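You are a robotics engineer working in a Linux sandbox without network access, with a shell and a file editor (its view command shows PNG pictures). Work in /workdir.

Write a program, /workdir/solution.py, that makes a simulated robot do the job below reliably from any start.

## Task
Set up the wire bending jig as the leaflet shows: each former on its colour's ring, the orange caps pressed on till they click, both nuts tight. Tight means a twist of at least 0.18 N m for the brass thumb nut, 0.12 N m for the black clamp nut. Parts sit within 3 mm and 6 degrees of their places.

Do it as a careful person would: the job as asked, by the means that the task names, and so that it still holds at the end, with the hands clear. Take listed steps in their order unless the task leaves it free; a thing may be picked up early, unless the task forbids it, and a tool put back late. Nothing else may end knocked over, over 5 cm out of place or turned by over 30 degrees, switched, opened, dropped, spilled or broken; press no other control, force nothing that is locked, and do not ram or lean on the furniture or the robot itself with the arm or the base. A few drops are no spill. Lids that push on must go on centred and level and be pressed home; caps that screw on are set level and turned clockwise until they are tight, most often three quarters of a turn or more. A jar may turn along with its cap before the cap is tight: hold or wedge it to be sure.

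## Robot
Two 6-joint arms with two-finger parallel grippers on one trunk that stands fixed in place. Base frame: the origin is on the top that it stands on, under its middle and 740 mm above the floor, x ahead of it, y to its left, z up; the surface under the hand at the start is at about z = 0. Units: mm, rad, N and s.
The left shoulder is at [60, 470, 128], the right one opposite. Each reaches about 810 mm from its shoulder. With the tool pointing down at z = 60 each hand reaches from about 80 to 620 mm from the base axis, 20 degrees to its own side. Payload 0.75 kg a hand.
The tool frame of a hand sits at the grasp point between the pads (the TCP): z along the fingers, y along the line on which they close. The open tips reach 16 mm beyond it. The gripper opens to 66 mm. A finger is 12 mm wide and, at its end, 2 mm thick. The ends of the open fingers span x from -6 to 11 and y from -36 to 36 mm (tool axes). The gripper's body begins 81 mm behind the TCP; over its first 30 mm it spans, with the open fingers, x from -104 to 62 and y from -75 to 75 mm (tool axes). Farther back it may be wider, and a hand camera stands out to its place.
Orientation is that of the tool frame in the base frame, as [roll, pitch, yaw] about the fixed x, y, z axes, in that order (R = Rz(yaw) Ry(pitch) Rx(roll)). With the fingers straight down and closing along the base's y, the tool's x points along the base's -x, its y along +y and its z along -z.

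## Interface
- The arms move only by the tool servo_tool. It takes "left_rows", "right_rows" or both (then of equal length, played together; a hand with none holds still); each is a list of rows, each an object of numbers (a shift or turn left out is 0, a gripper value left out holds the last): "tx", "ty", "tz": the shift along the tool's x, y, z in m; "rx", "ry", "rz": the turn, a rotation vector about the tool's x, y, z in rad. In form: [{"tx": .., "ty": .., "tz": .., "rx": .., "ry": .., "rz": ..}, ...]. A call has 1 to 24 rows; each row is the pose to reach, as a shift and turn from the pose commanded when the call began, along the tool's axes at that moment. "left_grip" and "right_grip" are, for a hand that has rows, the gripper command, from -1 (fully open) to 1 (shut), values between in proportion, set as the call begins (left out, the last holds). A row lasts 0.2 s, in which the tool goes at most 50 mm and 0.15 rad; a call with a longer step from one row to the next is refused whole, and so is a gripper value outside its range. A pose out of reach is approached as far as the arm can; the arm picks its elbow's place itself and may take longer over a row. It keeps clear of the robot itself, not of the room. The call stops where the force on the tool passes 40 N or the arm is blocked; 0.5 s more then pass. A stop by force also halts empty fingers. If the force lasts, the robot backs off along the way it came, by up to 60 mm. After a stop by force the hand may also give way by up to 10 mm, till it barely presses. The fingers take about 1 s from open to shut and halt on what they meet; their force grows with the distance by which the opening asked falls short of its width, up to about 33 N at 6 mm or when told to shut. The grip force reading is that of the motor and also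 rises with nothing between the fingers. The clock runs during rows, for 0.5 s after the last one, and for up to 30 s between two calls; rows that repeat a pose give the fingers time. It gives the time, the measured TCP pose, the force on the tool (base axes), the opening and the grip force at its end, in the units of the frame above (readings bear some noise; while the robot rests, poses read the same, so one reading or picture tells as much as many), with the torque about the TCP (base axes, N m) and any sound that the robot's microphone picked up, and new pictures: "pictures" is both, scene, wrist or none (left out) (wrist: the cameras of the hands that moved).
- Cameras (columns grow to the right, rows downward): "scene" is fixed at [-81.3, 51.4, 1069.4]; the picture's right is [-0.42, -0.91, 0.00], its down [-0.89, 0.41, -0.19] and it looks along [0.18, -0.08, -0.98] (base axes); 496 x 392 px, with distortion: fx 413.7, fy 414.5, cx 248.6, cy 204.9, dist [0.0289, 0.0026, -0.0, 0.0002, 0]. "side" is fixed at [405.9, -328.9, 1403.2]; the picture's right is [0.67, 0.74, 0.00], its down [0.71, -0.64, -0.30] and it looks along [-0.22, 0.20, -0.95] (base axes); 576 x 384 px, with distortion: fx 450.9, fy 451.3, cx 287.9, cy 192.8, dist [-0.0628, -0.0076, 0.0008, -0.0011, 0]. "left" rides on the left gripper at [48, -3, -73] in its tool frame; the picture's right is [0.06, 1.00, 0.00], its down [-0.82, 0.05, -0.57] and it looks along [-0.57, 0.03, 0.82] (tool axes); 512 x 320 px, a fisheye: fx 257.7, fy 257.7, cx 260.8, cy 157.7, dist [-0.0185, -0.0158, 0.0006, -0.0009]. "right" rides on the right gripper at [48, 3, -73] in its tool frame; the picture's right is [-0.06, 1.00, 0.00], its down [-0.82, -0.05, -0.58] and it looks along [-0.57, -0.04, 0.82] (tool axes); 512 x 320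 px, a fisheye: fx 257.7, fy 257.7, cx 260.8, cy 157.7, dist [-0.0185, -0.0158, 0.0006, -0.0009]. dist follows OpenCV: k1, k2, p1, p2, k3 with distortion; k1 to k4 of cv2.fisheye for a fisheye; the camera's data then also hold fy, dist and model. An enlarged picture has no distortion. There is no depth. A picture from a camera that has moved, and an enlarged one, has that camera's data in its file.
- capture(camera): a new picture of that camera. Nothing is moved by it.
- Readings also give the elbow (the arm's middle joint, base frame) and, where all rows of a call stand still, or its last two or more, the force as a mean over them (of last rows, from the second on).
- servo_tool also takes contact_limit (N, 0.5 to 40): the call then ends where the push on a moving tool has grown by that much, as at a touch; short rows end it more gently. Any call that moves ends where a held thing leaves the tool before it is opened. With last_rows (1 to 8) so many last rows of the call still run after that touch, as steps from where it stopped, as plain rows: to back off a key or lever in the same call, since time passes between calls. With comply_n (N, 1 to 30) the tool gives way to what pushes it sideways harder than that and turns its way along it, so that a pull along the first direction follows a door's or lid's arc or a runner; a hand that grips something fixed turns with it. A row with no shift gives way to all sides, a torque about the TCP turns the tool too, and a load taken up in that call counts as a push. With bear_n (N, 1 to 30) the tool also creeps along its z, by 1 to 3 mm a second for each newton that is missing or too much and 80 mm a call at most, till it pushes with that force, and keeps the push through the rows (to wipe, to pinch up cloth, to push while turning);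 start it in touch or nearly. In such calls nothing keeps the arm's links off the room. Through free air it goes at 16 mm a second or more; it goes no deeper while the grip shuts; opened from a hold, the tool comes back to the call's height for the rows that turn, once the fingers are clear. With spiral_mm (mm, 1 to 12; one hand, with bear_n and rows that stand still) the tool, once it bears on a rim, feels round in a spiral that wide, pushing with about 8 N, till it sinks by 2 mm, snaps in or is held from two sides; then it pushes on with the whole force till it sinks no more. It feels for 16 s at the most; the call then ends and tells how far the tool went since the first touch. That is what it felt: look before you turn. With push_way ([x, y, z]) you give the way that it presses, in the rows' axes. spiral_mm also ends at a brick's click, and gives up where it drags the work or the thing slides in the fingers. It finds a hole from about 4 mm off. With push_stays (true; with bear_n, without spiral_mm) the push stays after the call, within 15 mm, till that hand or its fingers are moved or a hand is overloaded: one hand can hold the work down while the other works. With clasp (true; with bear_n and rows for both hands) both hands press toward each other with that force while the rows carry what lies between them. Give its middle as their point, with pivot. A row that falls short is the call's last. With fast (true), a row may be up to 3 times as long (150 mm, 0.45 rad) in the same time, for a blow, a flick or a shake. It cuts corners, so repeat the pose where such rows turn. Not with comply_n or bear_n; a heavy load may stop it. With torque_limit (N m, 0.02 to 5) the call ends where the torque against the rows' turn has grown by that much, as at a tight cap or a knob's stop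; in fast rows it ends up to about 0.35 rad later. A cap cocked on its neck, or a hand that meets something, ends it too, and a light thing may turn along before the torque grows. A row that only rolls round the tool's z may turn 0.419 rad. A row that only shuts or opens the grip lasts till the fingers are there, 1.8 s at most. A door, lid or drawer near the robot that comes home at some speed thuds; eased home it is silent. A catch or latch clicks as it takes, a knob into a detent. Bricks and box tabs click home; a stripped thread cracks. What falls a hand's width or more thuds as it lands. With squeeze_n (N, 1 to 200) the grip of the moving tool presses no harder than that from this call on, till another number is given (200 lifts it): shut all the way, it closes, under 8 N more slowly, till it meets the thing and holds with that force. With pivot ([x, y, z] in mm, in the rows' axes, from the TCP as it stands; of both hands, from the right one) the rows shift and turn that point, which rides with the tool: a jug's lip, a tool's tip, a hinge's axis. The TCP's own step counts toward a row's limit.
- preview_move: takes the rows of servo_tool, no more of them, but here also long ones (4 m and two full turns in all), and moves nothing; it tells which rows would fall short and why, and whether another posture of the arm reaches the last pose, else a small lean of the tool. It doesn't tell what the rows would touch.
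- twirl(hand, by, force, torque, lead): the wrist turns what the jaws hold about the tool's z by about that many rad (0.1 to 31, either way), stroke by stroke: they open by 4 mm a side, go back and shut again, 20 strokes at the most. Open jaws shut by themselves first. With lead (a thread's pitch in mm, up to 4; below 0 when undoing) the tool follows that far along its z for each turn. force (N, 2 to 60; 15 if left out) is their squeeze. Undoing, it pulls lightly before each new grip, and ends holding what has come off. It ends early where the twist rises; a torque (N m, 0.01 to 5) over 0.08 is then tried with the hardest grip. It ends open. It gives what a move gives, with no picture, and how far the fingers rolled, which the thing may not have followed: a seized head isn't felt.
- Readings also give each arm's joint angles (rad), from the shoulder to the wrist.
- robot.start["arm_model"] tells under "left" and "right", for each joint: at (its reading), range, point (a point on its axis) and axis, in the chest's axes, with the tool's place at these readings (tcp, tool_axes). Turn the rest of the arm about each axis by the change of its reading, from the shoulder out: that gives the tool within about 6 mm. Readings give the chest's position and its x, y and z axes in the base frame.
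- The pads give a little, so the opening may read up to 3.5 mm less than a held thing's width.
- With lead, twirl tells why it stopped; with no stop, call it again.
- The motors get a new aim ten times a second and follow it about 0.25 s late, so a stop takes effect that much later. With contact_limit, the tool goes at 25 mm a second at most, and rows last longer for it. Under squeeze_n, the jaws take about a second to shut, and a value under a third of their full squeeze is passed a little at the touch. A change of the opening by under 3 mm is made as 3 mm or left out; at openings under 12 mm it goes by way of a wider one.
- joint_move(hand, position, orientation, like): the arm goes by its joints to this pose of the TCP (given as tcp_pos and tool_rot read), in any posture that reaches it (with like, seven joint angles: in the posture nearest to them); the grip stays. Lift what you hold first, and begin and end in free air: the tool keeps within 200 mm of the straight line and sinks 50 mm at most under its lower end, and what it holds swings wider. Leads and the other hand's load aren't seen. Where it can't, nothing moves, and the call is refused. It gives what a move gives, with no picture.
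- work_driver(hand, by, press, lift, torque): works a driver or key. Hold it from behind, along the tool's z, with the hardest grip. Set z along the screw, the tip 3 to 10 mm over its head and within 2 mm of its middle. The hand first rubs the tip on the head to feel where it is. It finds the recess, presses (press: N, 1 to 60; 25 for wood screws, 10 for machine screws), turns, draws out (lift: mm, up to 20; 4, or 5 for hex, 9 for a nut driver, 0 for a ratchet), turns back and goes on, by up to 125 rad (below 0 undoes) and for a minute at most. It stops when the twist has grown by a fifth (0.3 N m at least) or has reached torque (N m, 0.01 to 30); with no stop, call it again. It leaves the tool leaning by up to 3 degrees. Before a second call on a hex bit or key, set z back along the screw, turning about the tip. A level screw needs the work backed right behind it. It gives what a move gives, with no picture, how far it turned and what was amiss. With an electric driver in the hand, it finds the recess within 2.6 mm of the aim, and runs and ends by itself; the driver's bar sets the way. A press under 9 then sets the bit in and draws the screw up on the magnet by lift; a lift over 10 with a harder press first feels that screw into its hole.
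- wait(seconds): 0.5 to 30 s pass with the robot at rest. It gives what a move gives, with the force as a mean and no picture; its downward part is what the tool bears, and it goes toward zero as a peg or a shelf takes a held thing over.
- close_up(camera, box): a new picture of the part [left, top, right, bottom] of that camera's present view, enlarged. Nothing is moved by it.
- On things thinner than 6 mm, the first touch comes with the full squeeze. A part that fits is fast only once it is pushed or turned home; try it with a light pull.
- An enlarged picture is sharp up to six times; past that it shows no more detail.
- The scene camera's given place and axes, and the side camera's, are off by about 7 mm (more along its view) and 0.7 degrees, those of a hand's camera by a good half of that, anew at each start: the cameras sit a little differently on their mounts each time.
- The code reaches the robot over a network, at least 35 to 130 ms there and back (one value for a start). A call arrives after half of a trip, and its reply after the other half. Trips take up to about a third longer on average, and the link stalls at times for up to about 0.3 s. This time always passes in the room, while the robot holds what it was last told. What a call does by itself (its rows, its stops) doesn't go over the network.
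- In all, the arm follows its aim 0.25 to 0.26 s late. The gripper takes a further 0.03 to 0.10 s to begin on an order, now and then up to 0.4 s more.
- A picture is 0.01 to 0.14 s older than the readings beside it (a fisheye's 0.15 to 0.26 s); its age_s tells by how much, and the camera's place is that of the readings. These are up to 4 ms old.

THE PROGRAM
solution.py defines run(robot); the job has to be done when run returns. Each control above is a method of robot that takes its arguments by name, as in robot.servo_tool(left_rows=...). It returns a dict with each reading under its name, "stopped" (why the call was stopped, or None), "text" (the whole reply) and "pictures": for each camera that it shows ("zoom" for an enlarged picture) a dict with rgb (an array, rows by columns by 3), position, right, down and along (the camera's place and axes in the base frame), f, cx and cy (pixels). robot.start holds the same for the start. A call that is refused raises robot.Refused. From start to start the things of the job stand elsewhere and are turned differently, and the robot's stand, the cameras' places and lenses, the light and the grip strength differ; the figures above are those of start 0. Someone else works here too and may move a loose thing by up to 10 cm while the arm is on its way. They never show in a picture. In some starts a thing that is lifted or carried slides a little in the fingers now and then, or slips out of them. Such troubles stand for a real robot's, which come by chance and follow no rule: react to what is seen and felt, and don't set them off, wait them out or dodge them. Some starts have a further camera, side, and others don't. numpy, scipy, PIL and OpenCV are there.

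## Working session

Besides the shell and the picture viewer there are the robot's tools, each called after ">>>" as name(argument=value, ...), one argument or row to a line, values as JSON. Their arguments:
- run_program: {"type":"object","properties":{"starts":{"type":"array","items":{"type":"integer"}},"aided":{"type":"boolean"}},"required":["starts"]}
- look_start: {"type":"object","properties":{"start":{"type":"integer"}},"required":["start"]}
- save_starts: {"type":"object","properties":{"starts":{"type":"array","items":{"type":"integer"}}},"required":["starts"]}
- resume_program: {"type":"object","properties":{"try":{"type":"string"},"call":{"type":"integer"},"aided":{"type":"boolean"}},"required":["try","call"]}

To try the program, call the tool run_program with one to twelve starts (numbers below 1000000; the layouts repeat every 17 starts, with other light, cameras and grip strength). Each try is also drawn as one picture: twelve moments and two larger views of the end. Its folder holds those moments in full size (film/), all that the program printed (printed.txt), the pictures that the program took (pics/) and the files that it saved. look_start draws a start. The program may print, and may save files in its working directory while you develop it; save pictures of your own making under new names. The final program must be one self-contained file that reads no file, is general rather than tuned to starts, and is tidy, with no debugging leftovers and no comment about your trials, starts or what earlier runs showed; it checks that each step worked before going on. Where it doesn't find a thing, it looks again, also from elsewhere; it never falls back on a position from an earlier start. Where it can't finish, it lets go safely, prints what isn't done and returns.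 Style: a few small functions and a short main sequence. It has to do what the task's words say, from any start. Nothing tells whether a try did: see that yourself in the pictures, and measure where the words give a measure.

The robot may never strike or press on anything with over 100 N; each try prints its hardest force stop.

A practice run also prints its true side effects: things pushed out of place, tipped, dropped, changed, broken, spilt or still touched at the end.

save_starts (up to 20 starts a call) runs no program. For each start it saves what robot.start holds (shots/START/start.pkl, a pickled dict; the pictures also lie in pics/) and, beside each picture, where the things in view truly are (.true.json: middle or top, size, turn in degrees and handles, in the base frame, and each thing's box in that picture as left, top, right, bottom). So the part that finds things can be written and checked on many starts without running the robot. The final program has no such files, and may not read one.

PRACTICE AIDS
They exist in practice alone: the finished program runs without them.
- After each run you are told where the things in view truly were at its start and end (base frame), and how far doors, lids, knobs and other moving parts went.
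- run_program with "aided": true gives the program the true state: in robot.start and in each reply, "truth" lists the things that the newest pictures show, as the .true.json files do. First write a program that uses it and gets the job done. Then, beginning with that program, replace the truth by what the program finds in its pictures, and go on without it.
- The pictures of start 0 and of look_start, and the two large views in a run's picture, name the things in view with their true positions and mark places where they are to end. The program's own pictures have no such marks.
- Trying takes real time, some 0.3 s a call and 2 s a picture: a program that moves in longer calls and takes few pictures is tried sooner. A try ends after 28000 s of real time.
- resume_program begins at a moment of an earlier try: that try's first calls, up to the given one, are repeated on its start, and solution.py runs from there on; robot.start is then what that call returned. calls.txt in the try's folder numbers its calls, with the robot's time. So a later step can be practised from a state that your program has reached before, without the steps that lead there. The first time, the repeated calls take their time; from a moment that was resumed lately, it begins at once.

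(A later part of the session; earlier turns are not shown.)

```bash
cd /workdir; cat src/a_base.py src/d_arm.py
```

```text
"""Sets up the wire bending jig in the leaflet's order.

Lengths are in mm and angles in rad. Poses are 4 x 4 matrices in the bench frame, whose origin lies
on the table under the middle of the jig plate. Each arm learns where its hand and camera truly are
from its views of the plate; parts are found by fitting their shapes to the hand cameras' pictures.
"""
import re
from contextlib import suppress
from dataclasses import dataclass, field
from functools import cached_property, lru_cache
from itertools import product

import cv2
import numpy as np
from numpy.linalg import inv, norm
from scipy import ndimage
from scipy.interpolate import CubicSpline
from scipy.linalg import block_diag
from scipy.spatial.transform import Rotation

# ---------------------------------------------------------------- geometry

X, Y, Z = np.eye(3)
LEFT, RIGHT = 1, -1


class Setback(Exception):
    """A step did not work and has to be tried anew."""


def unit(v):
    return v / np.maximum(norm(v, axis=-1, keepdims=True), 1e-9)


def dot(a, b):
    return (a * b).sum(-1)


def angle(a, b):
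    return np.arccos(np.clip(dot(unit(a), unit(b)), -1, 1))


def heading(a):
    return np.stack([np.cos(a), np.sin(a), np.zeros_like(a)], -1)


def frame(origin=(0, 0, 0), axes=np.eye(3)):
    origin = np.asarray(origin, float)
    pose = np.zeros(np.broadcast_shapes(origin.shape[:-1], axes.shape[:-2]) + (4, 4))
    pose[..., :3, :3], pose[..., :3, 3], pose[..., 3, 3] = axes, origin, 1
    return pose


def turn(vector):
    """The pose that turns by a rotation vector."""
    vector = np.array(vector, float)
    return frame(axes=Rotation.from_rotvec(vector.reshape(-1, 3)).as_matrix().reshape(vector.shape + (3,)))


def to_pose(step):
    """The pose for six numbers: a shift and a rotation vector."""
    return frame(step[..., :3]) @ turn(step[..., 3:])


def to_step(pose):
    vector = Rotation.from_matrix(pose[..., :3, :3].reshape(-1, 3, 3)).as_rotvec()
    return np.concatenate([pose[..., :3, 3], vector.reshape(pose.shape[:-2] + (3,))], -1)


def rotate(pose, vectors):
    return vectors @ np.swapaxes(pose[..., :3, :3], -1, -2)


def apply(pose, points):
    return rotate(pose, points) + (pose[..., None, :3, 3] if pose.ndim > 2 else pose[:3, 3])


def spin(angles, axis=Z):
    return turn(np.multiply.outer(angles, axis))


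def circle(count):
    return np.arange(count) * 2 * np.pi / count


def downward(place, yaw, pitch=0.0, roll=0.0):
    """A tool pose with the fingers down and the camera looking ahead along the yaw."""
    return frame(place) @ spin(yaw) @ spin(np.pi + pitch, Y) @ spin(roll, X)


def robust_step(slopes, misses, scales, prior, pull, weights=1.0):
    """Solves slopes @ step = misses despite outliers; the prior draws the step toward pull."""
    step = np.zeros((slopes.shape[-1], 1))
    for scale in scales:
        trust = weights / (1 + (((slopes @ step)[..., 0] - misses) / scale) ** 2) ** 2
        weighted = np.swapaxes(slopes * trust[..., None], -1, -2)
        information = weighted @ slopes
        step = np.linalg.solve(information + prior, weighted @ misses[..., None] + prior @ pull[..., None])
    return step[..., 0], information


# ---------------------------------------------------------------- the jig and its parts

SHEET, MAT_HEIGHT = 15.0, 10.0
MAT_HALF = np.array([90.0, 100.0])
SHEET_HALF = np.array([75.3, 170.3])
RINGS = {"red": (36, -62, 23.2), "green": (46, -126, 15.7), "blue": (-2, -146, 12.7),
         "yellow": (-38, -82, 19.2), "purple": (-46, -28, 9.7)}
AXLES = [(24, 8), (-16, 33), (24, 58)]
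SPINDLE, STUD, SOCKET = (28, 130), (-56, -148), (-40, 98)
PRINTED_WIRE = [[(6.5, 149.1), (-9.8, 141.2), (-25.4, 132.1), (-33.4, 123.2), (-38.7, 112.4)],
                [(-25.9, 82), (-16.4, 74.6), (-0.8, 66), (4.3, 62.6), (8, 57.8), (7.7, 52.2), (1.9, 40.9),
                 (0.1, 35.2), (0.8, 29.7), (6.3, 18.1), (8.3, 12.6), (7.5, 7.2), (2.8, 2.9), (-8.7, -2.5),
                 (-31, -10.3)]]


# ---------------------------------------------------------------- the arms

JOINT_LOW = np.array([-2.2, -0.8, 0.3, -2.2, 0.35, -2.95])
JOINT_HIGH = np.array([2.2, 1.36, 2.8, 2.2, 2.12, 2.95])
FRICTION = np.array([5.3, 4.0, 6.2, 1.6, 1.5, 4.1]) / 1000
SHOULDER_FRICTION, SHOULDER_DROOP = np.outer([0.006, 0.012], np.eye(6)[1])  # both grow with the load
ERROR_SPREAD = np.r_[[0.05] * 6, 0.03, 0.03, 0.02, 0.02, 25, 25, 8, 0.015, 0.015, 0.05, [0.7] * 3, [0.005] * 3]
UNMODELLED = np.diag(np.repeat([0.45, 0.0025], 3) ** 2)
OPEN = 66.0


def loads(q):
    """About how hard an arm's own weight turns its second to fifth joints."""
    upper, fore = np.sin(q[..., 1]), np.sin(q[..., 1] + q[..., 2])
    pitch = np.cos(q[..., 1] + q[..., 2]) * np.sin(q[..., 4]) + fore * np.cos(q[..., 3]) * np.cos(q[..., 4])
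    return np.stack([upper + 0.55 * fore, fore, -fore * np.sin(q[..., 3]) * np.sin(q[..., 4]), pitch], -1)


def bent(q, errors):
    """What the joints are truly off by: their offsets and their sag under the arm's weight."""
    return errors[..., :6] + (errors[..., 6:10] * loads(q)) @ np.eye(6)[1:5]


class Arm:
    """One arm with its camera. Its joints are reckoned from the tool's pose as the motors read it."""

    def __init__(self, robot, name):
        self.robot, self.name, self.side = robot, name, LEFT if name == "left" else RIGHT
        model = robot.start["arm_model"][name]
        links = np.array([*np.array(model["point"])[[1, 3, 5]], model["tcp"]])
        self.shoulder = links[0] + robot.start["chest position"]
        self.lengths = norm(np.diff(links, axis=0), axis=1)
        self.base = frame(self.shoulder)
        self.errors, self.views, self.rest = np.zeros(len(ERROR_SPREAD)), [], np.zeros(6)
        self.white, self.heard = np.ones(3), ""
        self.read(robot.start)
        self.aim = self.joints
        camera = robot.start["pictures"][name]
        axes = Rotation.from_matrix(np.c_[camera["right"], camera["down"], camera["along"]]).as_matrix()
        self.mount = inv(self.forward(self.joints)) @ frame(camera["position"] - self.shoulder, axes)

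    def read(self, reply):
        axes = Rotation.from_euler("xyz", reply[self.name + "_tool_rot"]).as_matrix()
        self.joints = self.backward(frame(reply[self.name + "_tcp_pos"] - self.shoulder, axes))
        self.gap, self.reply = reply[self.name + "_finger_gap"], reply
        self.heard += reply.get("heard", "")
        return reply

    def ask(self, control, **arguments):
        try:
            return getattr(self.robot, control)(**arguments)
        except self.robot.Refused as refusal:
            raise Setback(f"the robot refused a call ({refusal})") from None

    def elbow_and_wrist(self, q):
        out, upper, fore = heading(q[..., 0]), q[..., 1:2], q[..., 1:2] + q[..., 2:3]
        elbow = self.lengths[0] * (out * np.sin(upper) + Z * np.cos(upper))
        return elbow, elbow + self.lengths[1] * (out * np.sin(fore) + Z * np.cos(fore))

    def forward(self, q):
        """The tool's pose from the shoulder, for an arm without errors."""
        pose = frame(self.elbow_and_wrist(q)[1]) @ turn(q[..., :1] * Z) @ turn((q[..., 1:2] + q[..., 2:3]) * Y)
        return pose @ turn(q[..., 3:4] * Z) @ turn(q[..., 4:5] * Y) @ turn(q[..., 5:] * Z) @ frame(self.lengths[2] * Z)

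    def backward(self, pose):
        upper, fore, hand = self.lengths
        wrist = pose[..., :3, 3] - hand * pose[..., :3, 2]
        swing = np.arctan2(wrist[..., 1], wrist[..., 0])
        bend = np.arccos(np.clip((dot(wrist, wrist) - upper ** 2 - fore ** 2) / (2 * upper * fore), -1, 1))
        lean = angle(wrist, Z) - np.arctan2(fore * np.sin(bend), upper + fore * np.cos(bend))
        r = turn(-(lean + bend)[..., None] * Y) @ turn(-swing[..., None] * Z) @ pose
        return np.stack([swing, lean, bend, np.arctan2(r[..., 1, 2], r[..., 0, 2]), angle(r[..., :3, 2], Z),
                         np.arctan2(r[..., 2, 1], -r[..., 2, 0])], -1)

    def modelled(self, q, errors):
        arm = self.forward(q + bent(q, errors))
        return self.base @ to_pose(errors[..., 10:16]) @ arm @ to_pose(errors[..., 16:])

    def unexplained(self, q):
        """What the model missed at the latest view of the plate; it fades away from that posture."""
        near = np.exp(-(norm((q - self.views[-1][0])[..., :5], axis=-1) / 0.5) ** 4) if self.views else 0 * q[..., 0]
        return to_pose(near[..., None] * self.rest)

    def pose_at(self, q):
        return self.unexplained(q) @ self.modelled(q, self.errors)

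    @property
    def pose(self):
        return self.pose_at(self.joints)

    def joints_for(self, pose, roll=0.0):
        """The posture for a pose, with the last joint within half a turn of roll."""
        base, target = self.base @ to_pose(self.errors[10:16]), pose @ inv(to_pose(self.errors[16:]))
        q = self.backward(inv(base) @ target)
        for _ in range(2):
            q = self.backward(inv(self.unexplained(q) @ base) @ target) - bent(q, self.errors)
        q[..., 5] = roll + (q[..., 5] - roll + np.pi) % (2 * np.pi) - np.pi
        return q

    @property
    def foot(self):
        return apply(self.base, self.errors[10:13])

    @property
    def berth(self):
        """A place in free air, out of the other arm's way."""
        return apply(self.base, np.array([250, -30 * self.side, 60]))

    def drawn_in(self, pose):
        """The pose, moved toward the arm's foot till the elbow is well bent."""
        while self.joints_for(pose)[2] < 0.7:
            pose = frame(10 * unit(self.foot - pose[:3, 3]) * [1, 1, 0]) @ pose
        return pose

    def learn(self, pose, covariance):
        """Fits the arm's errors anew, now that the tool has been seen at this pose."""
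        self.views.append((self.joints, pose, inv(np.linalg.cholesky(covariance + UNMODELLED))))
        q, seen, weights = map(np.array, zip(*self.views[:12], *self.views[12:][-40:]))
        nudges = np.vstack([0 * ERROR_SPREAD, 1e-3 * np.diag(ERROR_SPREAD)])
        for _ in range(3 if len(q) < 6 else 1):
            misses = to_step(inv(self.modelled(q, (self.errors + nudges)[:, None])) @ seen)
            misses = (weights @ misses[..., None]).reshape(len(nudges), -1)
            step, _ = robust_step((misses[0] - misses[1:]).T / 1e-3, misses[0], (1e3, 6, 6), np.eye(len(ERROR_SPREAD)),
                                  -self.errors / ERROR_SPREAD)
            self.errors = self.errors + step * ERROR_SPREAD
        model = self.modelled(self.joints, self.errors)
        miss = UNMODELLED @ np.linalg.solve(covariance + UNMODELLED, to_step(inv(model) @ pose))
        self.rest = to_step(model @ to_pose(miss) @ inv(model))

    def look(self, place=None, width=0.0):
        """The camera's whole view, or an enlarged one that is about that wide around a place."""
        if place is None:
            data = self.ask("capture", camera=self.name)["pictures"][self.name]
        else:
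            whole = Shot(self.robot.start["pictures"][self.name], self.pose, self.mount, self.gap, self.white)
            half = int(np.clip(whole.data["f"] * np.arctan(width / 2 / norm(place - whole.pose[:3, 3])), 28, 158))
            u, v = np.clip(whole.project(place), half, np.array(whole.rgb.shape[1::-1]) - half).astype(int).tolist()
            window = [u - half, v - half, u + half, v + half]
            data = self.ask("close_up", camera=self.name, box=window)["pictures"]["zoom"]
        return Shot(data, self.pose, self.mount, self.gap, self.white)

    def rows(self, postures):
        aims = np.array([self.aim, *postures])
        poses = self.forward(aims - SHOULDER_DROOP * loads(aims)[:, :1])
        steps = to_step(inv(poses[0]) @ poses[1:]) / np.repeat([1000, 1], 3)
        for before, vector in zip(steps[:, 3:], steps[1:, 3:]):
            vector -= 2 * np.pi * unit(vector) * (norm(vector - before) > np.pi)
        return {self.name + "_rows": [dict(zip(("tx", "ty", "tz", "rx", "ry", "rz"), step)) for step in steps.tolist()]}

    def play(self, path, gap=None, **limit):
        """Commands a run of joint postures, one a row."""
        grip = {} if gap is None else {self.name + "_grip": float(np.clip(1 - 2 * gap / OPEN, -1, 1))}
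        for postures in np.array_split(path, -(-len(path) // 24)):
            stopped = self.read(self.ask("servo_tool", **self.rows(postures), **grip, **limit))["stopped"]
            self.aim = self.joints if stopped else postures[-1]
            if stopped and (not limit or "left the tool" in stopped):
                raise Setback(f"the {self.name} arm was {stopped}")

    def paced(self, corners, speed):
        """Rows along a line of postures, eased in and out, at about that many mm a row."""
        fine = np.vstack([along_line(np.array(corners), np.arange(6) / 6), corners[-1]])
        poses = self.forward(fine)
        steps = to_step(inv(poses[:-1]) @ poses[1:])
        run = np.r_[0, np.cumsum(np.maximum(norm(steps[:, :3], axis=1) / speed, norm(steps[:, 3:], axis=1) / 0.115))]
        pace = np.r_[0.5, np.ones(max(int(np.ceil(run[-1] - 1)), 0)), 0.5]
        return np.transpose([np.interp(np.cumsum(pace) / pace.sum() * run[-1], run, joint) for joint in fine.T])

    def follow(self, corners, speed, gap=None):
        """Moves along a line of postures, leading each joint by its friction so that it ends on its aim."""
        path = self.paced([self.joints, *corners], speed)
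        friction = FRICTION + SHOULDER_FRICTION * abs(loads(path)[:, :1])
        led = path + friction * np.clip(np.diff([self.joints, *path], axis=0) / 0.001, -1, 1)
        self.play([*led, led[-1], led[-1], path[-1]], gap)

    def anchor(self):
        """In free air, takes what the joints lag behind their aim for an offset of the command."""
        self.aim = self.joints - np.clip(0.7 * (self.joints - self.aim), -0.004, 0.004)

    def line(self, pose, speed=14.0):
        """Moves the tool straight to a pose; where it is held up, it pushes with about 1 N for each mm."""
        start = self.pose
        steps = np.outer(np.arange(1, 5) / 4, to_step(inv(start) @ pose))
        self.follow(self.joints_for(start @ to_pose(steps), self.joints[5]), speed)

    def route(self, pose, height, bow=0.0):
        """The postures on the way to a pose, at no less than this height and bowed that far toward the berth."""
        way, heights = (self.joints, self.joints_for(pose)), np.maximum([self.pose[2, 3], pose[2, 3]], height)
        for count in (2, 22):
            way = np.linspace(*way, count)
            poses, arch = self.pose_at(way), np.sqrt(np.sin(np.linspace(0, np.pi, count)))
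            poses[:, :3, 3] += bow * arch[:, None] * unit(self.berth - poses[:, :3, 3])
            poses[:, 2, 3] = np.linspace(*heights, count)
            way = np.clip(self.joints_for(poses, way[:, 5]), JOINT_LOW - 0.05, JOINT_HIGH + 0.05)
        return way

    def allows(self, above, pose, margin):
        """Whether the robot lets the tool come down to these two poses, and by the margin nearer to its own body."""
        nearer = frame(margin * unit((self.foot - pose[:3, 3]) * [1, 1, 0]))
        postures = [*self.route(above, 150)[::3], *self.joints_for(nearer @ [above, pose])]
        short = self.ask("preview_move", **self.rows(postures)).get(self.name + " hand would fall short", "")
        return all(int(row) < len(postures) - 1 for row in re.findall(r"\d+", short.split("(")[0]))

    def miss(self, pose):
        """How far the fingertips are from where this pose has them."""
        return apply(self.pose, TIP) - apply(pose, TIP)

    def settle(self, pose, tolerance):
        """Works the tool onto a pose against the joints' friction, unless it is held up. Returns whether it is near."""
        before = np.inf
        for _ in range(6):
            miss = self.miss(pose)
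            if norm(miss * [1, 1, 0.5]) < tolerance or miss @ pose[:3, 2] < -5 or norm(miss) > max(0.7 * before, 5):
                break
            before = norm(miss)
            self.anchor()
            self.line(pose)
        return norm(self.miss(pose)) < 3

    def seek(self):
        """Bears down and feels round in a spiral. A stop at a touch leaves the aim where the tool is."""
        down = -self.pose[2, :3]
        self.play([self.aim] * 4, bear_n=6, spiral_mm=3, push_way=down.tolist())
        if not self.reply["stopped"]:
            self.play([self.backward(self.forward(self.aim) @ frame(6 * down))], contact_limit=0.5)

    def grip(self, gap):
        self.play([self.joints] * 4, gap)
```

```bash
cd /workdir; cat src/e_plan.py
```

```text
# ---------------------------------------------------------------- planning

ROOMY, SPARE = 30.0, 10.0
WAYS = [(80, 0), (100, 0), (120, 0), (150, 0), (190, 0), (240, 0), (170, 80), (170, 160)]
PINCH = TIP - 5 * Z
HAND_BODY = np.array([*product((-30, -10, 10, 30), np.linspace(-75, 75, 9), (-100, -81)),
                      *product((44, 64), (-19, 0, 19), (-95, -73)),
                      *product((-112, -96, -79, -62), (-21, 0, 21), (-140, -120, -101)),
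                      *product((-40, 40), (-40, 40), (-150, -200))])
FINGER_BODY = np.array([(x, y, -up) for up in (0, 6, 13, 22, 34, 50, 66) for x, y in (
    (5 + 0.34 * up, 0.05 * up), (-5 - 0.34 * up, 0.05 * up), (0, 1.5 + 0.38 * up),
    (5 + 0.23 * up, 1.5 + 0.38 * up), (-5 - 0.23 * up, 1.5 + 0.38 * up))])
ELBOW_BODY = np.array([(-85, 45, 0), (-85, -45, 0)])


def finger_points(poses, *gaps):
    fingers = (finger for gap in gaps for finger in both_fingers(FINGER_BODY, np.reshape(gap, (-1, 1, 1))))
    return np.hstack([apply(poses, finger) for finger in fingers])


def own_room(arm, q, gaps):
    """About how far the hand keeps from the zone round its arm's foot that the robot keeps it out of."""
    points = np.hstack([apply(arm.forward(q), HAND_BODY), finger_points(arm.forward(q), gaps)])
    return norm((points + 72 * Z) * [1, 1, 1.6], axis=-1).min(1) - 116


def box(pose, *half, rounding=0):
    """A block to keep clear of: its pose, half its size, and the rounding of its upright edges."""
    return pose, np.array(half), rounding


def post(place, radius, top):
    return box(frame([place[0], place[1], 0]), radius, radius, top, rounding=radius)


def fixtures(arms):
    """The blocks for the plate and what stands fixed round it."""
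    table, plate = box(frame(-500 * Z), 2000, 2000, 500), box(frame(), *SHEET_HALF + 3, SHEET)
    walls = box(frame(485 * X), 100, 1000, 1000), box(frame(-720 * Y), 1000, 100, 1000)
    middle, socket = (arms[0].foot + arms[1].foot) / 2, box(frame([*SOCKET, 0]), 16, 10, SHEET + 9)
    leaning_mast = post(middle, 48, 1000), box(frame(middle - 330 * X), 300, 150, 1000)
    blocks = [table, plate, *walls, *leaning_mast, socket, post(SPINDLE, 4, SHEET + 54), post(STUD, 3, SHEET + 21)]
    blocks += [post(place, 3, SHEET + 16) for place in RINGS.values()] + [post(place, 4, SHEET + 23) for place in AXLES]
    for arm in arms:
        blocks += [box(frame(arm.foot * [1, 1, 0]) @ spin(k * np.pi / 4), 102, 42, 10) for k in range(4)]
        blocks += [post(arm.foot, radius, top) for radius, top in ((94, 25), (82, 45), (68, 190))]
    return blocks


def distance(points, blocks):
    """How far each point keeps from the blocks, up to ROOMY. Height above a block counts threefold."""
    flat = points.reshape(-1, 3)
    columns, nearest = np.ascontiguousarray(flat.T), np.full(len(flat), ROOMY)
    for pose, half, rounding in blocks:
        reach = abs(pose[:3, :3]) @ (half + [ROOMY, ROOMY, ROOMY / 3])
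        near = np.flatnonzero((abs(columns - pose[:3, 3:]) < reach[:, None]).all(0))
        out = abs(apply(inv(pose), flat[near])) - half + [rounding, rounding, 0]
        beside = norm(np.maximum(out[:, :2], 0), axis=1) + np.minimum(out[:, :2].max(1), 0) - rounding
        nearest[near] = np.minimum(nearest[near], np.maximum(beside, 3 * out[:, 2]))
    return nearest.reshape(points.shape[:-1])


@dataclass
class Bench:
    """What is known of the workplace."""
    arms: list
    fixed: list = field(default_factory=list)
    parts: list = field(default_factory=list)
    hints: list = field(default_factory=list)

    def blocks(self, without=()):
        parts = [box(part.pose, *part.kind.half, rounding=0 if part.kind is GUIDE else part.kind.half[0])
                 for part in self.parts if part not in without]
        return self.fixed + parts

    def ground(self, places):
        """The height of the table, mat or plate at each place; infinite where something taller stands."""
        levels = np.array([0, MAT_HEIGHT, SHEET, np.inf])
        return levels[sum(distance(places * [1, 1, 0] + (z + 1) * Z, self.blocks(self.parts)) < 0 for z in levels[:3])]

    def grounds(self, place):
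        """The heights on which a part near this place may rest."""
        return np.unique(np.minimum(self.ground(place + 16 * heading(circle(8))), SHEET))

    def room(self, arm, poses, widths=OPEN - SPARE, without=()):
        """How far the hand and the elbow keep from everything at each of these tool poses."""
        q, blocks = arm.joints_for(poses), self.blocks(without)
        elbows = frame(arm.elbow_and_wrist(q)[0]) @ spin(q[:, 0])
        body = np.hstack([apply(poses, HAND_BODY), apply(arm.base @ elbows, ELBOW_BODY)])
        fingers = finger_points(poses, widths + 2, widths + SPARE)
        return np.minimum(distance(body, blocks).min(1) - 10, distance(fingers, blocks).min(1))

    def strain(self, arm, poses, widths=OPEN - SPARE, without=()):
        """How awkward each tool pose is; infinite where it is out of reach or collides."""
        flat = poses.reshape(-1, 4, 4)
        lean, strain = angle(flat[:, :3, 2], -Z), np.full(len(flat), np.inf)
        usable = np.flatnonzero(lean < max(1.0, lean.min() + 1e-6))
        q = arm.joints_for(flat[usable])
        play = np.minimum(q - JOINT_LOW, JOINT_HIGH - q)
        usable, q, play = (column[play.min(1) > 0] for column in (usable, q, play))
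        if len(usable):
            widths = np.broadcast_to(widths, poses.shape[:-2]).ravel()[usable]
            room, own = self.room(arm, flat[usable], widths, without), own_room(arm, q, widths + SPARE)
            crowding = 8 * np.exp(-room / 2) + 0.5 * np.exp(-room / 12) + 3 * np.exp(-own / 9)
            posture = 1.5 * lean[usable] ** 2 + np.exp(-play / 0.2).sum(1)
            strain[usable] = np.where((room > -1) & (own > -20), crowding + posture, np.inf)
        return strain.reshape(poses.shape[:-2])

    def move(self, arm, pose, gap=None):
        """Takes the tool to a pose by the lowest way that keeps the hand and its load clear."""
        routes, rooms = [arm.route(pose, height, bow) for height, bow in WAYS], []
        for route, poses in zip(routes, map(arm.pose_at, routes)):
            load = distance(poses[:, :3, 3] - 36 * Z, self.blocks()).min() - ROOMY
            rooms.append(min(self.room(arm, poses).min() - 12, own_room(arm, route, OPEN).min() - 15, load))
        arm.follow([*routes[np.argmax(rooms)], arm.joints_for(pose)], 36.0, gap)
        arm.anchor()
        if norm(arm.miss(pose)) > 40:
            raise Setback(f"the {arm.name} arm did not get where it was sent")


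def likenesses(kind):
    """The turns that leave a part looking the same."""
    return spin(circle(2 if kind is GUIDE else 36))


@lru_cache
def holds_of(kind):
    """The ways to pinch a part, as tool poses in its frame, and how unsure each one is."""
    holds, doubts = [], []
    pitches, best = circle(36), {CLAMP_NUT: 2, THUMB_NUT: 2.5, SPOOL: -6, GUIDE: 1}.get(kind, 8 - kind.half[2])
    middle = PINCH * Z if kind.torque else PINCH  # a nut is held on the axis of the wrist
    for closing, height in product([0 * Z, Z, X, -X] if kind is GUIDE else [0 * Z], (-3, 0, 3)):
        turns = frame((best + height) * Z) @ turn(closing * np.pi / 2) @ spin(np.pi + pitches, Y)
        for deeper, doubt in ((0, 0), (3, 0.3), (-3, 0.9)):
            holds += list(turns @ frame(deeper * Z - middle))
            doubts += [0.25 * abs(height) + doubt] * len(pitches)
    return np.array(holds), np.array(doubts)


@dataclass
class Journey:
    """The ways to get a part to its seat: straight there, or by putting it down and taking it anew."""
    bench: Bench
    part: Part
    seat: tuple

    def on_pin(self, pose):
        """Whether the part stands upright and nearer to its pin than it could beside it."""
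        return norm(pose[:2, 3] - self.seat) < 8 and pose[2, 2] > 0.97

    def on_seat(self, pose):
        return self.on_pin(pose) and abs(pose[2, 3] - self.part.kind.seated(self.seat)[2, 3]) < 2.5

    def nearest_seat(self, pose):
        seats = self.part.kind.seated(self.seat) @ likenesses(self.part.kind)
        return seats[dot(seats[:, :3, 0], pose[:3, 0]).argmax()]

    def to_seat(self, arm, holds):
        """The poses in which the part may go onto its seat, and the strain of each with each hold."""
        kind = self.part.kind
        slant = angle(holds[:, :3, 2], -Z) / (0.06 if kind.torque else 0.55)
        goals, steep = kind.seated(self.seat) @ likenesses(kind), holds[slant < 1]
        strain = np.full((len(goals), len(holds)), np.inf)
        if len(steep):
            tools = frame(np.outer([0, kind.pin - kind.level + 15], Z))[:, None, None] @ goals[:, None] @ steep
            strain[:, slant < 1] = self.bench.strain(arm, tools, kind.width(steep), [self.part]).max(0)
        return goals, strain + 4 * slant ** 2

    @cached_property
    def rests(self):
        """Poses on free ground in which the part can be put down, upright or on its side, each both ways round."""
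        bench, part = self.bench, self.part
        grid = table_grid((-135, -400), (150, 401), 15, 0).reshape(-1, 3)
        heights = bench.ground(grid[:, None] + (norm(part.kind.half) + 8) * heading(circle(8)))
        level = (heights == heights[:, :1]).all(1) & (heights[:, 0] < SHEET)
        grid = grid[level] + heights[level, :1] * Z
        rooms = distance(grid[:, None] + 11 * Z + 40 * heading(circle(8)), bench.blocks([part])).mean(1)
        rooms += 2 * distance(grid + 10 * Z, bench.blocks([part]))
        reaches = np.array([norm((grid - arm.foot)[:, :2], axis=1) for arm in bench.arms])
        handy = 0.1 * abs(reaches.min(0) - 330) + 0.03 * norm(grid - part.place, axis=1)
        spots = grid[[np.argmax(rooms - handy), np.argmax(rooms - 0.3 * reaches.max(0))]]
        upright = spin(circle(12))
        turns = np.concatenate([upright, upright @ spin(np.pi / 2, X if part.kind is GUIDE else Y)])
        rests = np.concatenate([frame(spot + depth(part.kind, turns)[:, None] * Z) @ turns for spot in spots])
        return rests[:, None] @ spin(circle(2))

    def to_rest(self, arm, holds):
        return self.bench.strain(arm, self.rests[:, :, None] @ holds, self.part.kind.width(holds), [self.part])

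    @cached_property
    def onward(self):
        """For each resting place, the least strain of getting the part from there to its seat."""
        holds, doubts = holds_of(self.part.kind)
        seating = np.array([self.to_seat(arm, holds)[1].min(0) for arm in self.bench.arms])
        resting = np.array([self.to_rest(arm, holds).min(1) for arm in self.bench.arms])
        onward = np.full(len(self.rests), np.inf)
        for _ in range(3):
            held = np.minimum(seating, (resting + onward[:, None]).min(1))
            onward = 3 + (resting + held[:, None] + doubts).min((0, 2))
        return onward

    def options(self, starts):
        """For each start of (arm, holds, strain so far): where the part may go, and the strain with each hold."""
        direct = [self.to_seat(arm, holds) for arm, holds, _ in starts]
        least = min((strain + so_far).min() for (_, strain), (_, _, so_far) in zip(direct, starts))
        if least < 5 + min(np.min(so_far) for _, _, so_far in starts):
            return direct
        onward = self.onward[:, None, None]
        return [(np.vstack([goals, *self.rests]), np.vstack([strain, *self.to_rest(arm, holds) + onward]))
                for (goals, strain), (arm, holds, _) in zip(direct, starts)]

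    def grasps(self, failed):
        """The arms, holds and poses of the part for picking it up, best first and unlike the failed tool poses."""
        kind, arms, (holds, doubts) = self.part.kind, self.bench.arms, holds_of(self.part.kind)
        poses = self.part.pose @ likenesses(kind)
        tools = poses[:, None] @ holds
        for tool in failed:
            doubts = doubts + 2 * np.exp(-3 * ((tools - tool)[..., :3, :3] ** 2).sum((-1, -2)))
        starts = [(arm, holds, self.bench.strain(arm, tools, kind.width(holds), [self.part]) + doubts) for arm in arms]
        options = self.options([(arm, holds, strain.min(0)) for arm, _, strain in starts])
        totals = np.array([strain + onward.min(0) for (_, _, strain), (_, onward) in zip(starts, options)])
        best = np.argsort(totals, None)[:min(np.isfinite(totals).sum(), 150)]
        return [(arms[a], holds[h], poses[p]) for a, p, h in zip(*np.unravel_index(best, totals.shape))]

    def goal(self, arm, hold):
        """Where to put the part, held so."""
        (goals, strain), = self.options([(arm, hold[None], 0)])
        if np.isinf(strain.min()):
            raise Setback(f"the {self.part.kind.name} cannot be put down as it is held")
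        return goals[strain.argmin()]
```

```bash
cd /workdir; cat src/f_start.py src/g_find.py
```

```text
# ---------------------------------------------------------------- getting to know the bench

PLATE_VIEWS = [(-20, 90, 115, 0, 0, 0), (-20, 100, 125, 0.1, 0.45, 0), (-20, 110, 120, 0.7, -0.3, 0.3),
               (15, 110, 125, 1.5, 0, -0.4), (10, 110, 125, 2.7, 0, 0), (0, 200, 130, 1.6, 0.35, 0),
               (20, 275, 165, 1.5, 0, 0), (90, 330, 130, 1.8, 0, 0)]


def park(bench, arm):
    if norm(arm.pose[:3, 3] - arm.berth) > 40:
        bench.move(arm, downward(arm.berth, 0.0), OPEN)


def take_turn(bench, arm):
    """Gets the other arm out of this one's way."""
    park(bench, bench.arms[arm is bench.arms[0]])
    return arm


def find_plate(bench, arm):
    """Ties the arm's frame to the plate, looking from several places if need be."""
    for x, y in ((290, 70), (250, 150), (330, 0), (220, 20)):
        bench.move(arm, downward([x, arm.side * y - 40, 200], -0.3 * arm.side, 0.3), OPEN)
        shot = arm.look()
        plate = spot_plate(shot)
        shot.pose = inv(plate) @ shot.pose
        covariance = track_plate(shot, (25, 25, 15, 15, 8, 4, 3, 2, 2), 30)
        if covariance is not None:
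            arm.base, arm.white = inv(plate) @ arm.base, sheet_colour(shot)
            arm.learn(shot.tool, covariance)
            return
    raise Setback("the jig plate was not found")


def find_mount(bench, arm):
    """Measures how the camera sits on the hand, with the white sheet behind the fingertips."""
    for x, y in ((-35, 50), (-45, 20), (-25, 70)):
        bench.move(arm, arm.drawn_in(downward([x, arm.side * y, 120], 0.0)), 56)
        shots = [arm.look(apply(arm.pose, TIP), 90)]
        arm.grip(24)
        shots.append(arm.look(apply(arm.pose, TIP), 90))
        mount = fit_mount(shots)
        if mount is not None:
            arm.views = [(q, pose @ arm.mount @ inv(mount), weights) for q, pose, weights in arm.views]
            arm.mount = mount
            return
    raise Setback(f"the {arm.name} fingertips were not seen")


def calibrate(bench, arm):
    """Shows the arm the plate from many postures, so that it learns its errors."""
    find_plate(bench, arm)
    find_mount(bench, arm)
    shots = []
    for x, y, z, yaw, pitch, roll in PLATE_VIEWS:
        bench.move(arm, arm.drawn_in(downward([x, arm.side * y, z], -arm.side * yaw, pitch, arm.side * roll)), OPEN)
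        shot = arm.look()
        covariance = track_plate(shot, (20, 12, 8, 4, 3, 2, 2)[2 * (len(shots) > 2):], 10)
        if covariance is not None:
            arm.learn(shot.tool, covariance)
            shots.append(shot)
    if len(shots) < 5:
        raise Setback(f"the {arm.name} camera saw too little of the plate")
    return shots


def spot_off_table(shots, low, high, height, half):
    """The pose of a rectangle of this size that lies on the green table."""
    grid = table_grid(low, high, 2, height)
    view, _ = from_above(shots, [0.5 - shot.likeness(TABLE_COLOUR) for shot in shots], grid)
    return spot(view, grid, half, range(-14, 15))


def get_to_know(bench):
    """Calibrates both arms and notes what stands fixed, the leaning leaflet included."""
    shots = [shot for arm in bench.arms for shot in calibrate(bench, take_turn(bench, arm))]
    foot = spot_off_table(shots, (110, -320), (290, 320), 0, (10, 210))
    leaflet = box(foot @ frame(-10 * X) @ turn(0.5 * Y) @ frame([100, 0, 150]), 100, 215, 160)
    bench.fixed = [*fixtures(bench.arms), leaflet]


# ---------------------------------------------------------------- searching the bench

MAT_AREA = (-45, 45, 135), (215, 320, 425)


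def viewpoints(bench, arm, place, ahead, height, yaws=circle(24)):
    """Tool poses, upright or leaning outward, that have a place that far ahead of them, and the strain of each."""
    upright = downward([*place[:2], height] - ahead * heading(yaws), yaws)
    outward = frame(place) @ spin(0.5, unit(np.cross(Z, place - arm.foot))) @ frame(-place)
    poses = np.concatenate([upright, outward @ upright])
    return poses, bench.strain(arm, poses) + 0.2 * norm(arm.joints_for(poses) - arm.joints, axis=1)


def nearest_arm(bench, place):
    return take_turn(bench, min(bench.arms, key=lambda arm: norm(arm.foot[:2] - place[:2])))


def overlap(a, b):
    return norm((a.place - b.place)[:2]) < 0.75 * (a.kind.half[:2].min() + b.kind.half[:2].min())


def sightings(bench, shots, low, high, kinds):
    """All that looks like a loose part in this area, best first."""
    grid = table_grid(low, high, 2.5, 0)
    ground = bench.ground(grid)
    free = ndimage.binary_erosion(np.isfinite(ground), iterations=2, border_value=1)
    seen = [Part(kind, *glimpse(kind, shots, place, bench.grounds(place))) for kind in kinds
            for place in likely_places(kind, shots, grid, free, ndimage.binary_erosion(ground == 0))]
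    return sorted((part for part in seen if part.score > 0.12), key=lambda part: -part.score)


def overview(bench, places):
    """Whole views down onto these places."""
    for place in places:
        arm = nearest_arm(bench, place)
        poses, strain = viewpoints(bench, arm, place, 25, 150)
        if np.isfinite(strain.min()):
            bench.move(arm, poses[strain.argmin()], OPEN)
            yield arm.look()


def note_parts(bench, shots, places, kinds):
    """Renews what is known of the loose parts round these places."""
    bench.parts = [part for part in bench.parts
                   if part.placed or norm((places - part.place)[:, :2], axis=1).min() > 80]
    bench.hints = []
    missing = {kind: len(kind.seats) - sum(part.kind is kind for part in bench.parts) for kind in kinds}
    low, high = places.min(0)[:2] - 100, places.max(0)[:2] + 100
    for part in sightings(bench, shots, low, high, [kind for kind in kinds if shots and missing[kind] > 0]):
        if not any(overlap(part, other) for other in bench.parts + bench.hints):
            (bench.parts if missing[part.kind] > 0 else bench.hints).append(part)
            missing[part.kind] -= 1


def rows_of(xs, ys, side=LEFT):
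    """Places on a grid to one side of the plate, in a to-and-fro order."""
    return np.array([(x, side * y, 0.0) for k, y in enumerate(ys) for x in xs[::(-1) ** k]])


def survey_mat(bench, side):
    """Notes where the mat on one side lies, and the parts on and round it."""
    places = rows_of(*MAT_AREA, side)
    shots = list(overview(bench, places))
    mat = spot_off_table(shots, places.min(0)[:2] - 20, places.max(0)[:2] + 20, MAT_HEIGHT, MAT_HALF)
    bench.fixed.append(box(mat, *MAT_HALF, MAT_HEIGHT))
    note_parts(bench, shots, places, [kind for kind in KINDS if kind.side == side])


def search_areas(side, last):
    """Ever wider sets of places to look at, beginning near where the part was last."""
    if last is not None:
        yield last * [1, 1, 0] + rows_of((-55, 55), (-55, 55))
    yield rows_of(*MAT_AREA, side)
    yield rows_of((-140, -45, 45, 135), (110, 0, -110), side)
    yield rows_of((220, 305), (310, 420, 530), side)
    yield np.vstack([rows_of((115, 0), (530,), side), rows_of((-145,), (320, 215), side)])
    yield rows_of(*MAT_AREA, -side)
    yield rows_of((-80, 0, 90, 170), (180, 270, 370, 460), side)


def close_views(bench, part):
    """Enlarged views of a part from two sides."""
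    arm = nearest_arm(bench, part.place)
    poses, strain = viewpoints(bench, arm, part.place, 45, np.clip(part.place[2] + 55, 80, 120))
    rolls = arm.joints_for(poses)[:, 5]
    pairs = 1.2 * strain[:, None] + strain + 3 * (abs(rolls[:, None] - rolls) - 1.8) ** 2
    for k in np.unravel_index(pairs.argmin(), pairs.shape) if np.isfinite(pairs.min()) else ():
        bench.move(arm, poses[k], OPEN)
        yield arm.look(part.place, 2 * norm(part.kind.half) + 45)


def merit(part):
    """How far a close match can be trusted. Straight edges can pass for a roller that stands aslant."""
    return part.score - 0.1 * (part.kind is ROLLER and 0.2 < part.pose[2, 2] < 0.7)


def inspect(bench, part):
    """Looks closely at a sighted part. Returns what best matches the views, however poorly.

    A part that was laid on its side keeps its top at the end where it was.
    """
    shots, rivals = list(close_views(bench, part)), [Part(part.kind, part.pose)]
    grounds, bottom = bench.grounds(part.place), part.points[:, 2].min()
    grounds = [*grounds, bottom] if part.inspected and bottom > max(grounds) + 3 else grounds
    for place in part.place + np.vstack([0 * X, 10 * heading(circle(6))]):
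        if shots and max(map(merit, rivals)) < 0.35:
            rivals += [Part(kind, *locate(kind, shots, place, grounds), True)
                       for kind in KINDS if kind.colour == part.kind.colour]
    found = max(rivals, key=merit)
    if part.inspected and found.pose[:2, 2] @ part.pose[:2, 2] < -0.8:
        found.pose = found.pose @ spin(np.pi, X)
    return found


def candidates(bench, kind):
    """Close looks at all that may be a loose part of this kind: first what is known, then ever farther afield."""
    areas = last = None
    while True:
        known = [part for part in bench.parts + bench.hints if not part.placed
                 and (part.kind is kind or part.kind.colour == kind.colour and not part.inspected)]
        if known:
            part = max(known, key=lambda part: part.score + (part.kind is kind))
            found, last = inspect(bench, part), part.place if last is None else last
            (bench.parts if part in bench.parts else bench.hints).remove(part)
            yield found
            continue
        areas = areas or search_areas(kind.side, last)
        places = next(areas, None)
        if places is None:
            return
        note_parts(bench, list(overview(bench, places)), places, KINDS)


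def accept(bench, part):
    bench.parts = [other for other in bench.parts if other.placed or not overlap(part, other)] + [part]
    return part


def find(bench, kind):
    """A loose part of this kind, or None. A doubtful match has to do if the whole bench shows no better."""
    best = Part(kind, np.eye(4))
    for part in candidates(bench, kind):
        if merit(part) > 0.27 and accept(bench, part).kind is kind:
            return part
        if part.kind is kind:
            best = max(best, part, key=merit)
    return accept(bench, best) if merit(best) > 0.22 else None
```

```bash
cd /workdir; cat src/h_job.py
```

```text
# ---------------------------------------------------------------- handling

FINE = ((4, 12), (2.5, 6), (1.8, 3), (1.2, 1), (0.9, 1), (0.7, 1))
SWINGS = np.radians([-65, -50, -35, -20, 20, 35, 50, 65])
ROLL_END = 2.85


def resight(arm, part, spread):
    """The part's pose as the arm sees it from where it is, and how well it matches."""
    shot = arm.look(part.place, 2 * norm(part.kind.half) + 30)
    (pose,), (score,) = fit(part.kind, [shot], part.pose[None], FINE[:4], [*spread, 0.003, 0.003, 0.03], 0.01, 0.2)
    return pose, score


def approach(bench, journey, failed):
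    """Brings open fingers over the part, for the best grasp that the robot allows. Returns the arm and the hold."""
    part = journey.part
    for margin, (arm, hold, pose) in product((3, 0), journey.grasps(failed)):
        above, gap = pose @ hold @ frame(-(part.kind.half[2] + 18) * Z), part.kind.width(hold) + SPARE
        if abs(arm.gap - gap) > 3:
            arm.grip(gap)
        if take_turn(bench, arm).allows(above, pose @ hold, margin):
            bench.move(arm, above)
            part.pose = pose
            return arm, hold
    raise Setback("no way was found to take it")


def grasp(arm, part, hold):
    """Closes the fingers on the part."""
    pose, score = resight(arm, part, (3, 3, 1.5))
    if score < 0.18:
        raise Setback("it is no longer where it was")
    part.pose = pose
    arm.line(pose @ hold, 9)
    if not arm.settle(pose @ hold, 0.9):
        raise Setback("the fingers did not get round it")
    pinch(arm, part.kind.width(hold))


def pinch(arm, width):
    arm.grip(0)
    if not -4.5 < arm.gap - width < 2.5:
        raise Setback("the fingers missed it")


def seen_hold(arm, kind, shot, poses, spread):
    """The hold that the picture shows, and how well. The part is near one of these poses, most likely the first."""
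    fits = [fit(kind, [shot], pose[None], FINE[1:], [*spread, 0.004, 0.004, 0.004], 0.01, 0.4) for pose in poses]
    (pose,), (score,) = fits[np.argmax([scores[0] - 0.03 * (k > 0) for k, (_, scores) in enumerate(fits)])]
    D('hold',score,(pose-poses[0])[:3,3]); LOG.put('held',(LOG.k,kind.name,inv(arm.pose)@pose,inv(arm.pose)@poses[0]))  # DEV
    if arm.gap < 5 or score < 0.06:
        raise Setback("it was not seen in the fingers")
    return inv(pose) @ arm.pose, score


def hold_once_pinched(arm, part, hold):
    """How the part truly sits in the fingers that have just closed on it."""
    pose = arm.pose @ frame(apply(inv(arm.pose), part.place) * [1, 0, 1], hold[:3, :3].T)
    shot = arm.look(pose[:3, 3], 2 * norm(part.kind.half) + 25)
    return seen_hold(arm, part.kind, shot, [pose], (0.8, 0.8, 0.3))[0]


def hold_once_carried(arm, kind, hold):
    """How the part sits in the fingers after a move, in which it may have slid down or swung round."""
    slid, pivot = frame(np.outer([0, -4, -8], Z)) @ arm.pose @ inv(hold), arm.pose @ frame(PINCH)
    swung = np.concatenate(pivot @ spin(SWINGS[:, None], Y) @ inv(pivot) @ slid)
    shot = arm.look(slid[0, :3, 3], 2 * norm(kind.half) + 25)
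    hold, score = seen_hold(arm, kind, shot, slid, (0.25, 0.25, 2.5))
    _, (rival,) = fit(kind, [shot], swung, FINE, [2, 2, 2, 0.03, 0.03, 0.03], 0.01, 0.4)
    D('rival',rival-score)  # DEV
    if rival > score + 0.07:
        raise Setback("it has swung round in the fingers")
    return hold


def sight_plate(bench, arm):
    """Has the arm learn from a view of the plate where it is now."""
    shot = arm.look()
    for reaches, doubt in (((6, 4, 3, 2, 2), 1.5), ((20, 12, 8, 6, 4, 3, 2, 2), 5)):
        covariance = track_plate(shot, reaches, doubt, shot.covered([part.points for part in bench.parts]))
        if covariance is not None:
            return arm.learn(shot.tool, covariance)


def carry(bench, journey, arm, hold):
    """Takes the part over its seat, or over a place where it is to be taken anew. Returns its goal and the hold."""
    kind, goal = journey.part.kind, journey.goal(arm, hold)
    hold = hold_once_pinched(arm, journey.part, hold)
    hover = frame((kind.pin - kind.level + 3 if journey.on_pin(goal) else 5) * Z) @ goal
    arm.line(frame(30 * Z) @ arm.pose)
    bench.move(arm, frame(11 * Z) @ hover @ hold)
    hold = hold_once_carried(arm, kind, hold)
    if journey.on_pin(goal):
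        journey.part.pose = arm.pose @ inv(hold)
        sight_plate(bench, arm)
    arm.line(hover @ hold, 4)
    arm.settle(hover @ hold, 0.45 if journey.on_pin(goal) else 2)
    return goal, hold


def sink(arm, target):
    """Lowers the tool in short steps till it has this pose or is held up. Returns the height that is left."""
    height, before = arm.miss(target)[2], np.inf
    while 1 < height < before - 1.5:
        arm.line(frame(max(height - 6, -1.5) * Z) @ target, 4)
        height, before = arm.miss(target)[2], height
        D('  sink',arm.miss(target),arm.reply[arm.name+'_ft_force'],arm.gap)  # DEV
    return height


def thread(arm, target):
    """Lowers the part onto its pin, feeling for the way in wherever it meets a rim."""
    for _ in range(4):
        if sink(arm, target) < 3.5:
            return
        if norm(arm.miss(target)[:2]) > 5:
            break
        D('SEEK',arm.miss(target))  # DEV
        arm.seek()
        D('  sought',arm.miss(target))  # DEV
    raise Setback("it would not go down")


def press(arm, target):
    """Pushes a cap on till it clicks."""
    for beyond in (3, 6, 9, 12, 15):
        if "snap" not in arm.heard:
            arm.line(frame(-beyond * Z) @ target, 4)
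            D('  press',beyond,arm.miss(target),arm.reply[arm.name+'_ft_force'])  # DEV
    if "snap" not in arm.heard:
        raise Setback("it did not click")


class Spanner:
    """An arm that turns a nut down its thread."""

    def __init__(self, arm, kind, seated, hold):
        self.arm, self.kind, self.seated, self.hold = arm, kind, seated, hold
        self.first, self.height = arm.joints_for(seated @ hold)[5], arm.miss(seated @ hold)[2]
        self.idle = [0.1]

    def poses(self, rolls, lift=0.0):
        """The tool's poses on the nut for these angles of the wrist's last joint."""
        return frame((max(self.height, 0) + lift) * Z) @ self.seated @ spin(self.first - rolls) @ self.hold

    def turn_by(self, amount, **limit):
        """Turns the nut clockwise under a light push. Returns the twist that is read then."""
        arm, start = self.arm, self.arm.joints[5]
        rolls = start + np.minimum(np.arange(0.11, amount + 0.4, 0.11), amount)
        arm.play(arm.joints_for(self.poses(rolls, -2)), **limit)
        self.height -= self.kind.pitch * (arm.joints[5] - start) / (2 * np.pi)
        D('  roll',amount,arm.joints[5],self.height,'M',arm.reply[arm.name+'_moment'][2],arm.gap,arm.miss(self.poses(arm.joints[5])))  # DEV
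        return arm.reply[arm.name + "_moment"][2]

    def stroke(self):
        """Turns as far as the wrist goes or the nut lets it. Returns the twist that the nut stood up to.

        The wrist eases back between calls, since the torque limit counts from the twist at which a call begins.
        """
        arm = self.arm
        while arm.joints[5] < ROLL_END - 0.35:
            twist = self.turn_by(min(1.9, ROLL_END - 0.2 - arm.joints[5]), torque_limit=0.1)
            if arm.reply["stopped"] or twist > np.median(self.idle) + 0.15:
                return np.mean(sorted(self.turn_by(0.05) for _ in range(5))[2:]) - np.median(self.idle)
            self.idle.append(twist)
            arm.play([arm.aim - 0.025 * np.eye(6)[5]])
            D('  eased',arm.reply[arm.name+'_moment'][2])  # DEV
        return 0.0

    def grip_anew(self):
        arm, width = self.arm, self.kind.width(self.hold)
        arm.grip(width + SPARE)
        arm.follow(arm.joints_for(self.poses(np.linspace(arm.joints[5], -ROLL_END, 12))), 14)
        arm.anchor()
        if not arm.settle(self.poses(-ROLL_END), 0.8):
            raise Setback("the fingers did not get round it")
        pinch(arm, width)

    def tighten(self):
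        for _ in range(12):
            if self.stroke() > self.kind.torque + 0.03 and self.height < 3:
                return
            self.grip_anew()
        raise Setback("it did not get tight")


def put_aside(journey, arm, hold, origin):
    """Sets what the fingers hold down on free ground, or else where it was taken."""
    strain = np.append(journey.to_rest(arm, hold[None]), 20)
    pose = np.vstack([*journey.rests, origin[None]])[strain.argmin()] @ hold
    arm.line(frame(max(SHEET + journey.part.kind.pin + 30 - arm.pose[2, 3], 5) * Z) @ arm.pose, 9)
    journey.bench.move(arm, frame(15 * Z) @ pose)
    sink(arm, pose)


def let_go(arm):
    arm.grip(min(arm.gap + SPARE + 2, OPEN))
    arm.line(frame(35 * Z) @ arm.pose)


def deliver(bench, journey, arm, hold):
    """Gets the grasped part onto its pin, or onto free ground. Returns the hold that it then has."""
    part, origin = journey.part, journey.part.pose
    try:
        goal, hold = carry(bench, journey, arm, hold)
        if journey.on_pin(goal):
            thread(arm, frame(THREAD_TURNS * part.kind.pitch * Z) @ goal @ hold)
        elif sink(arm, goal @ hold) > 6:
            bench.fixed.append(post(goal[:3, 3], 10, goal[2, 3]))
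            raise Setback("something lies where it was to be put down")
    except Setback:
        if arm.gap > 5:
            put_aside(Journey(bench, part, journey.seat), arm, hold, origin)
        part.pose = arm.pose @ inv(hold)
        raise
    part.pose = goal
    return hold


def handle(bench, journey, failed):
    """Takes the part once. Returns whether it went home, and notes if it is then seen in its place."""
    part, kind = journey.part, journey.part.kind
    arm, hold = approach(bench, journey, failed)
    failed.append(arm.pose)
    if journey.on_pin(part.pose):
        sight_plate(bench, arm)
        part.pose[:2, 3] = journey.seat
    try:
        grasp(arm, part, hold)
        arm.heard = ""
        if not (journey.on_pin(part.pose) and kind.torque):
            hold = deliver(bench, journey, arm, hold)
        if journey.on_pin(part.pose):
            part.pose = journey.nearest_seat(part.pose)
            if kind is CAP:
                press(arm, part.pose @ hold)
            if kind.torque:
                Spanner(arm, kind, part.pose, hold).tighten()
    finally:
        let_go(arm)
    failed.pop()
    if not journey.on_pin(part.pose):
        return False
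    pose, score = resight(arm, part, (1, 1, 3))
    part.placed = score > 0.12 and journey.on_seat(pose)
    return True


def fit_part(bench, kind, seat):
    """Gets one part home, in as many goes as it takes to turn it upright and to make up for mishaps."""
    failed, home = [], False
    for _ in range(10):
        try:
            part = find(bench, kind)
            if part is None:
                print(f"No {kind.name} was found.")
                break
            journey, part.score = Journey(bench, part, seat), 1.0
            part.placed = home and journey.on_seat(part.pose)
            home = part.placed or handle(bench, journey, failed)
            if part.placed:
                return
        except Setback as setback:
            print(f"Trying the {kind.name} again: {setback}.")
            D('SETBACK',setback)  # DEV
            home = False
    raise Setback(f"the {kind.name} could not be fitted")


def run(robot):
    bench = Bench([Arm(robot, "left"), Arm(robot, "right")])
    steps = [(kind, seat) for kind in KINDS for seat in kind.seats]
    steps = [s for s in steps if s[0] in ORDER]  # DEV
    try:
        get_to_know(bench)
        survey_mat(bench, RIGHT)
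        survey_mat(bench, LEFT)
        while steps:
            fit_part(bench, *steps[0])
            steps.pop(0)
        print("The jig is set up.")
    except Setback as setback:
        print(f"Stopped: {setback}. Not fitted:", ", ".join(kind.name for kind, _ in steps))
    for arm in bench.arms:
        with suppress(Setback):
            park(bench, arm)
ORDER=KINDS  # DEV
```

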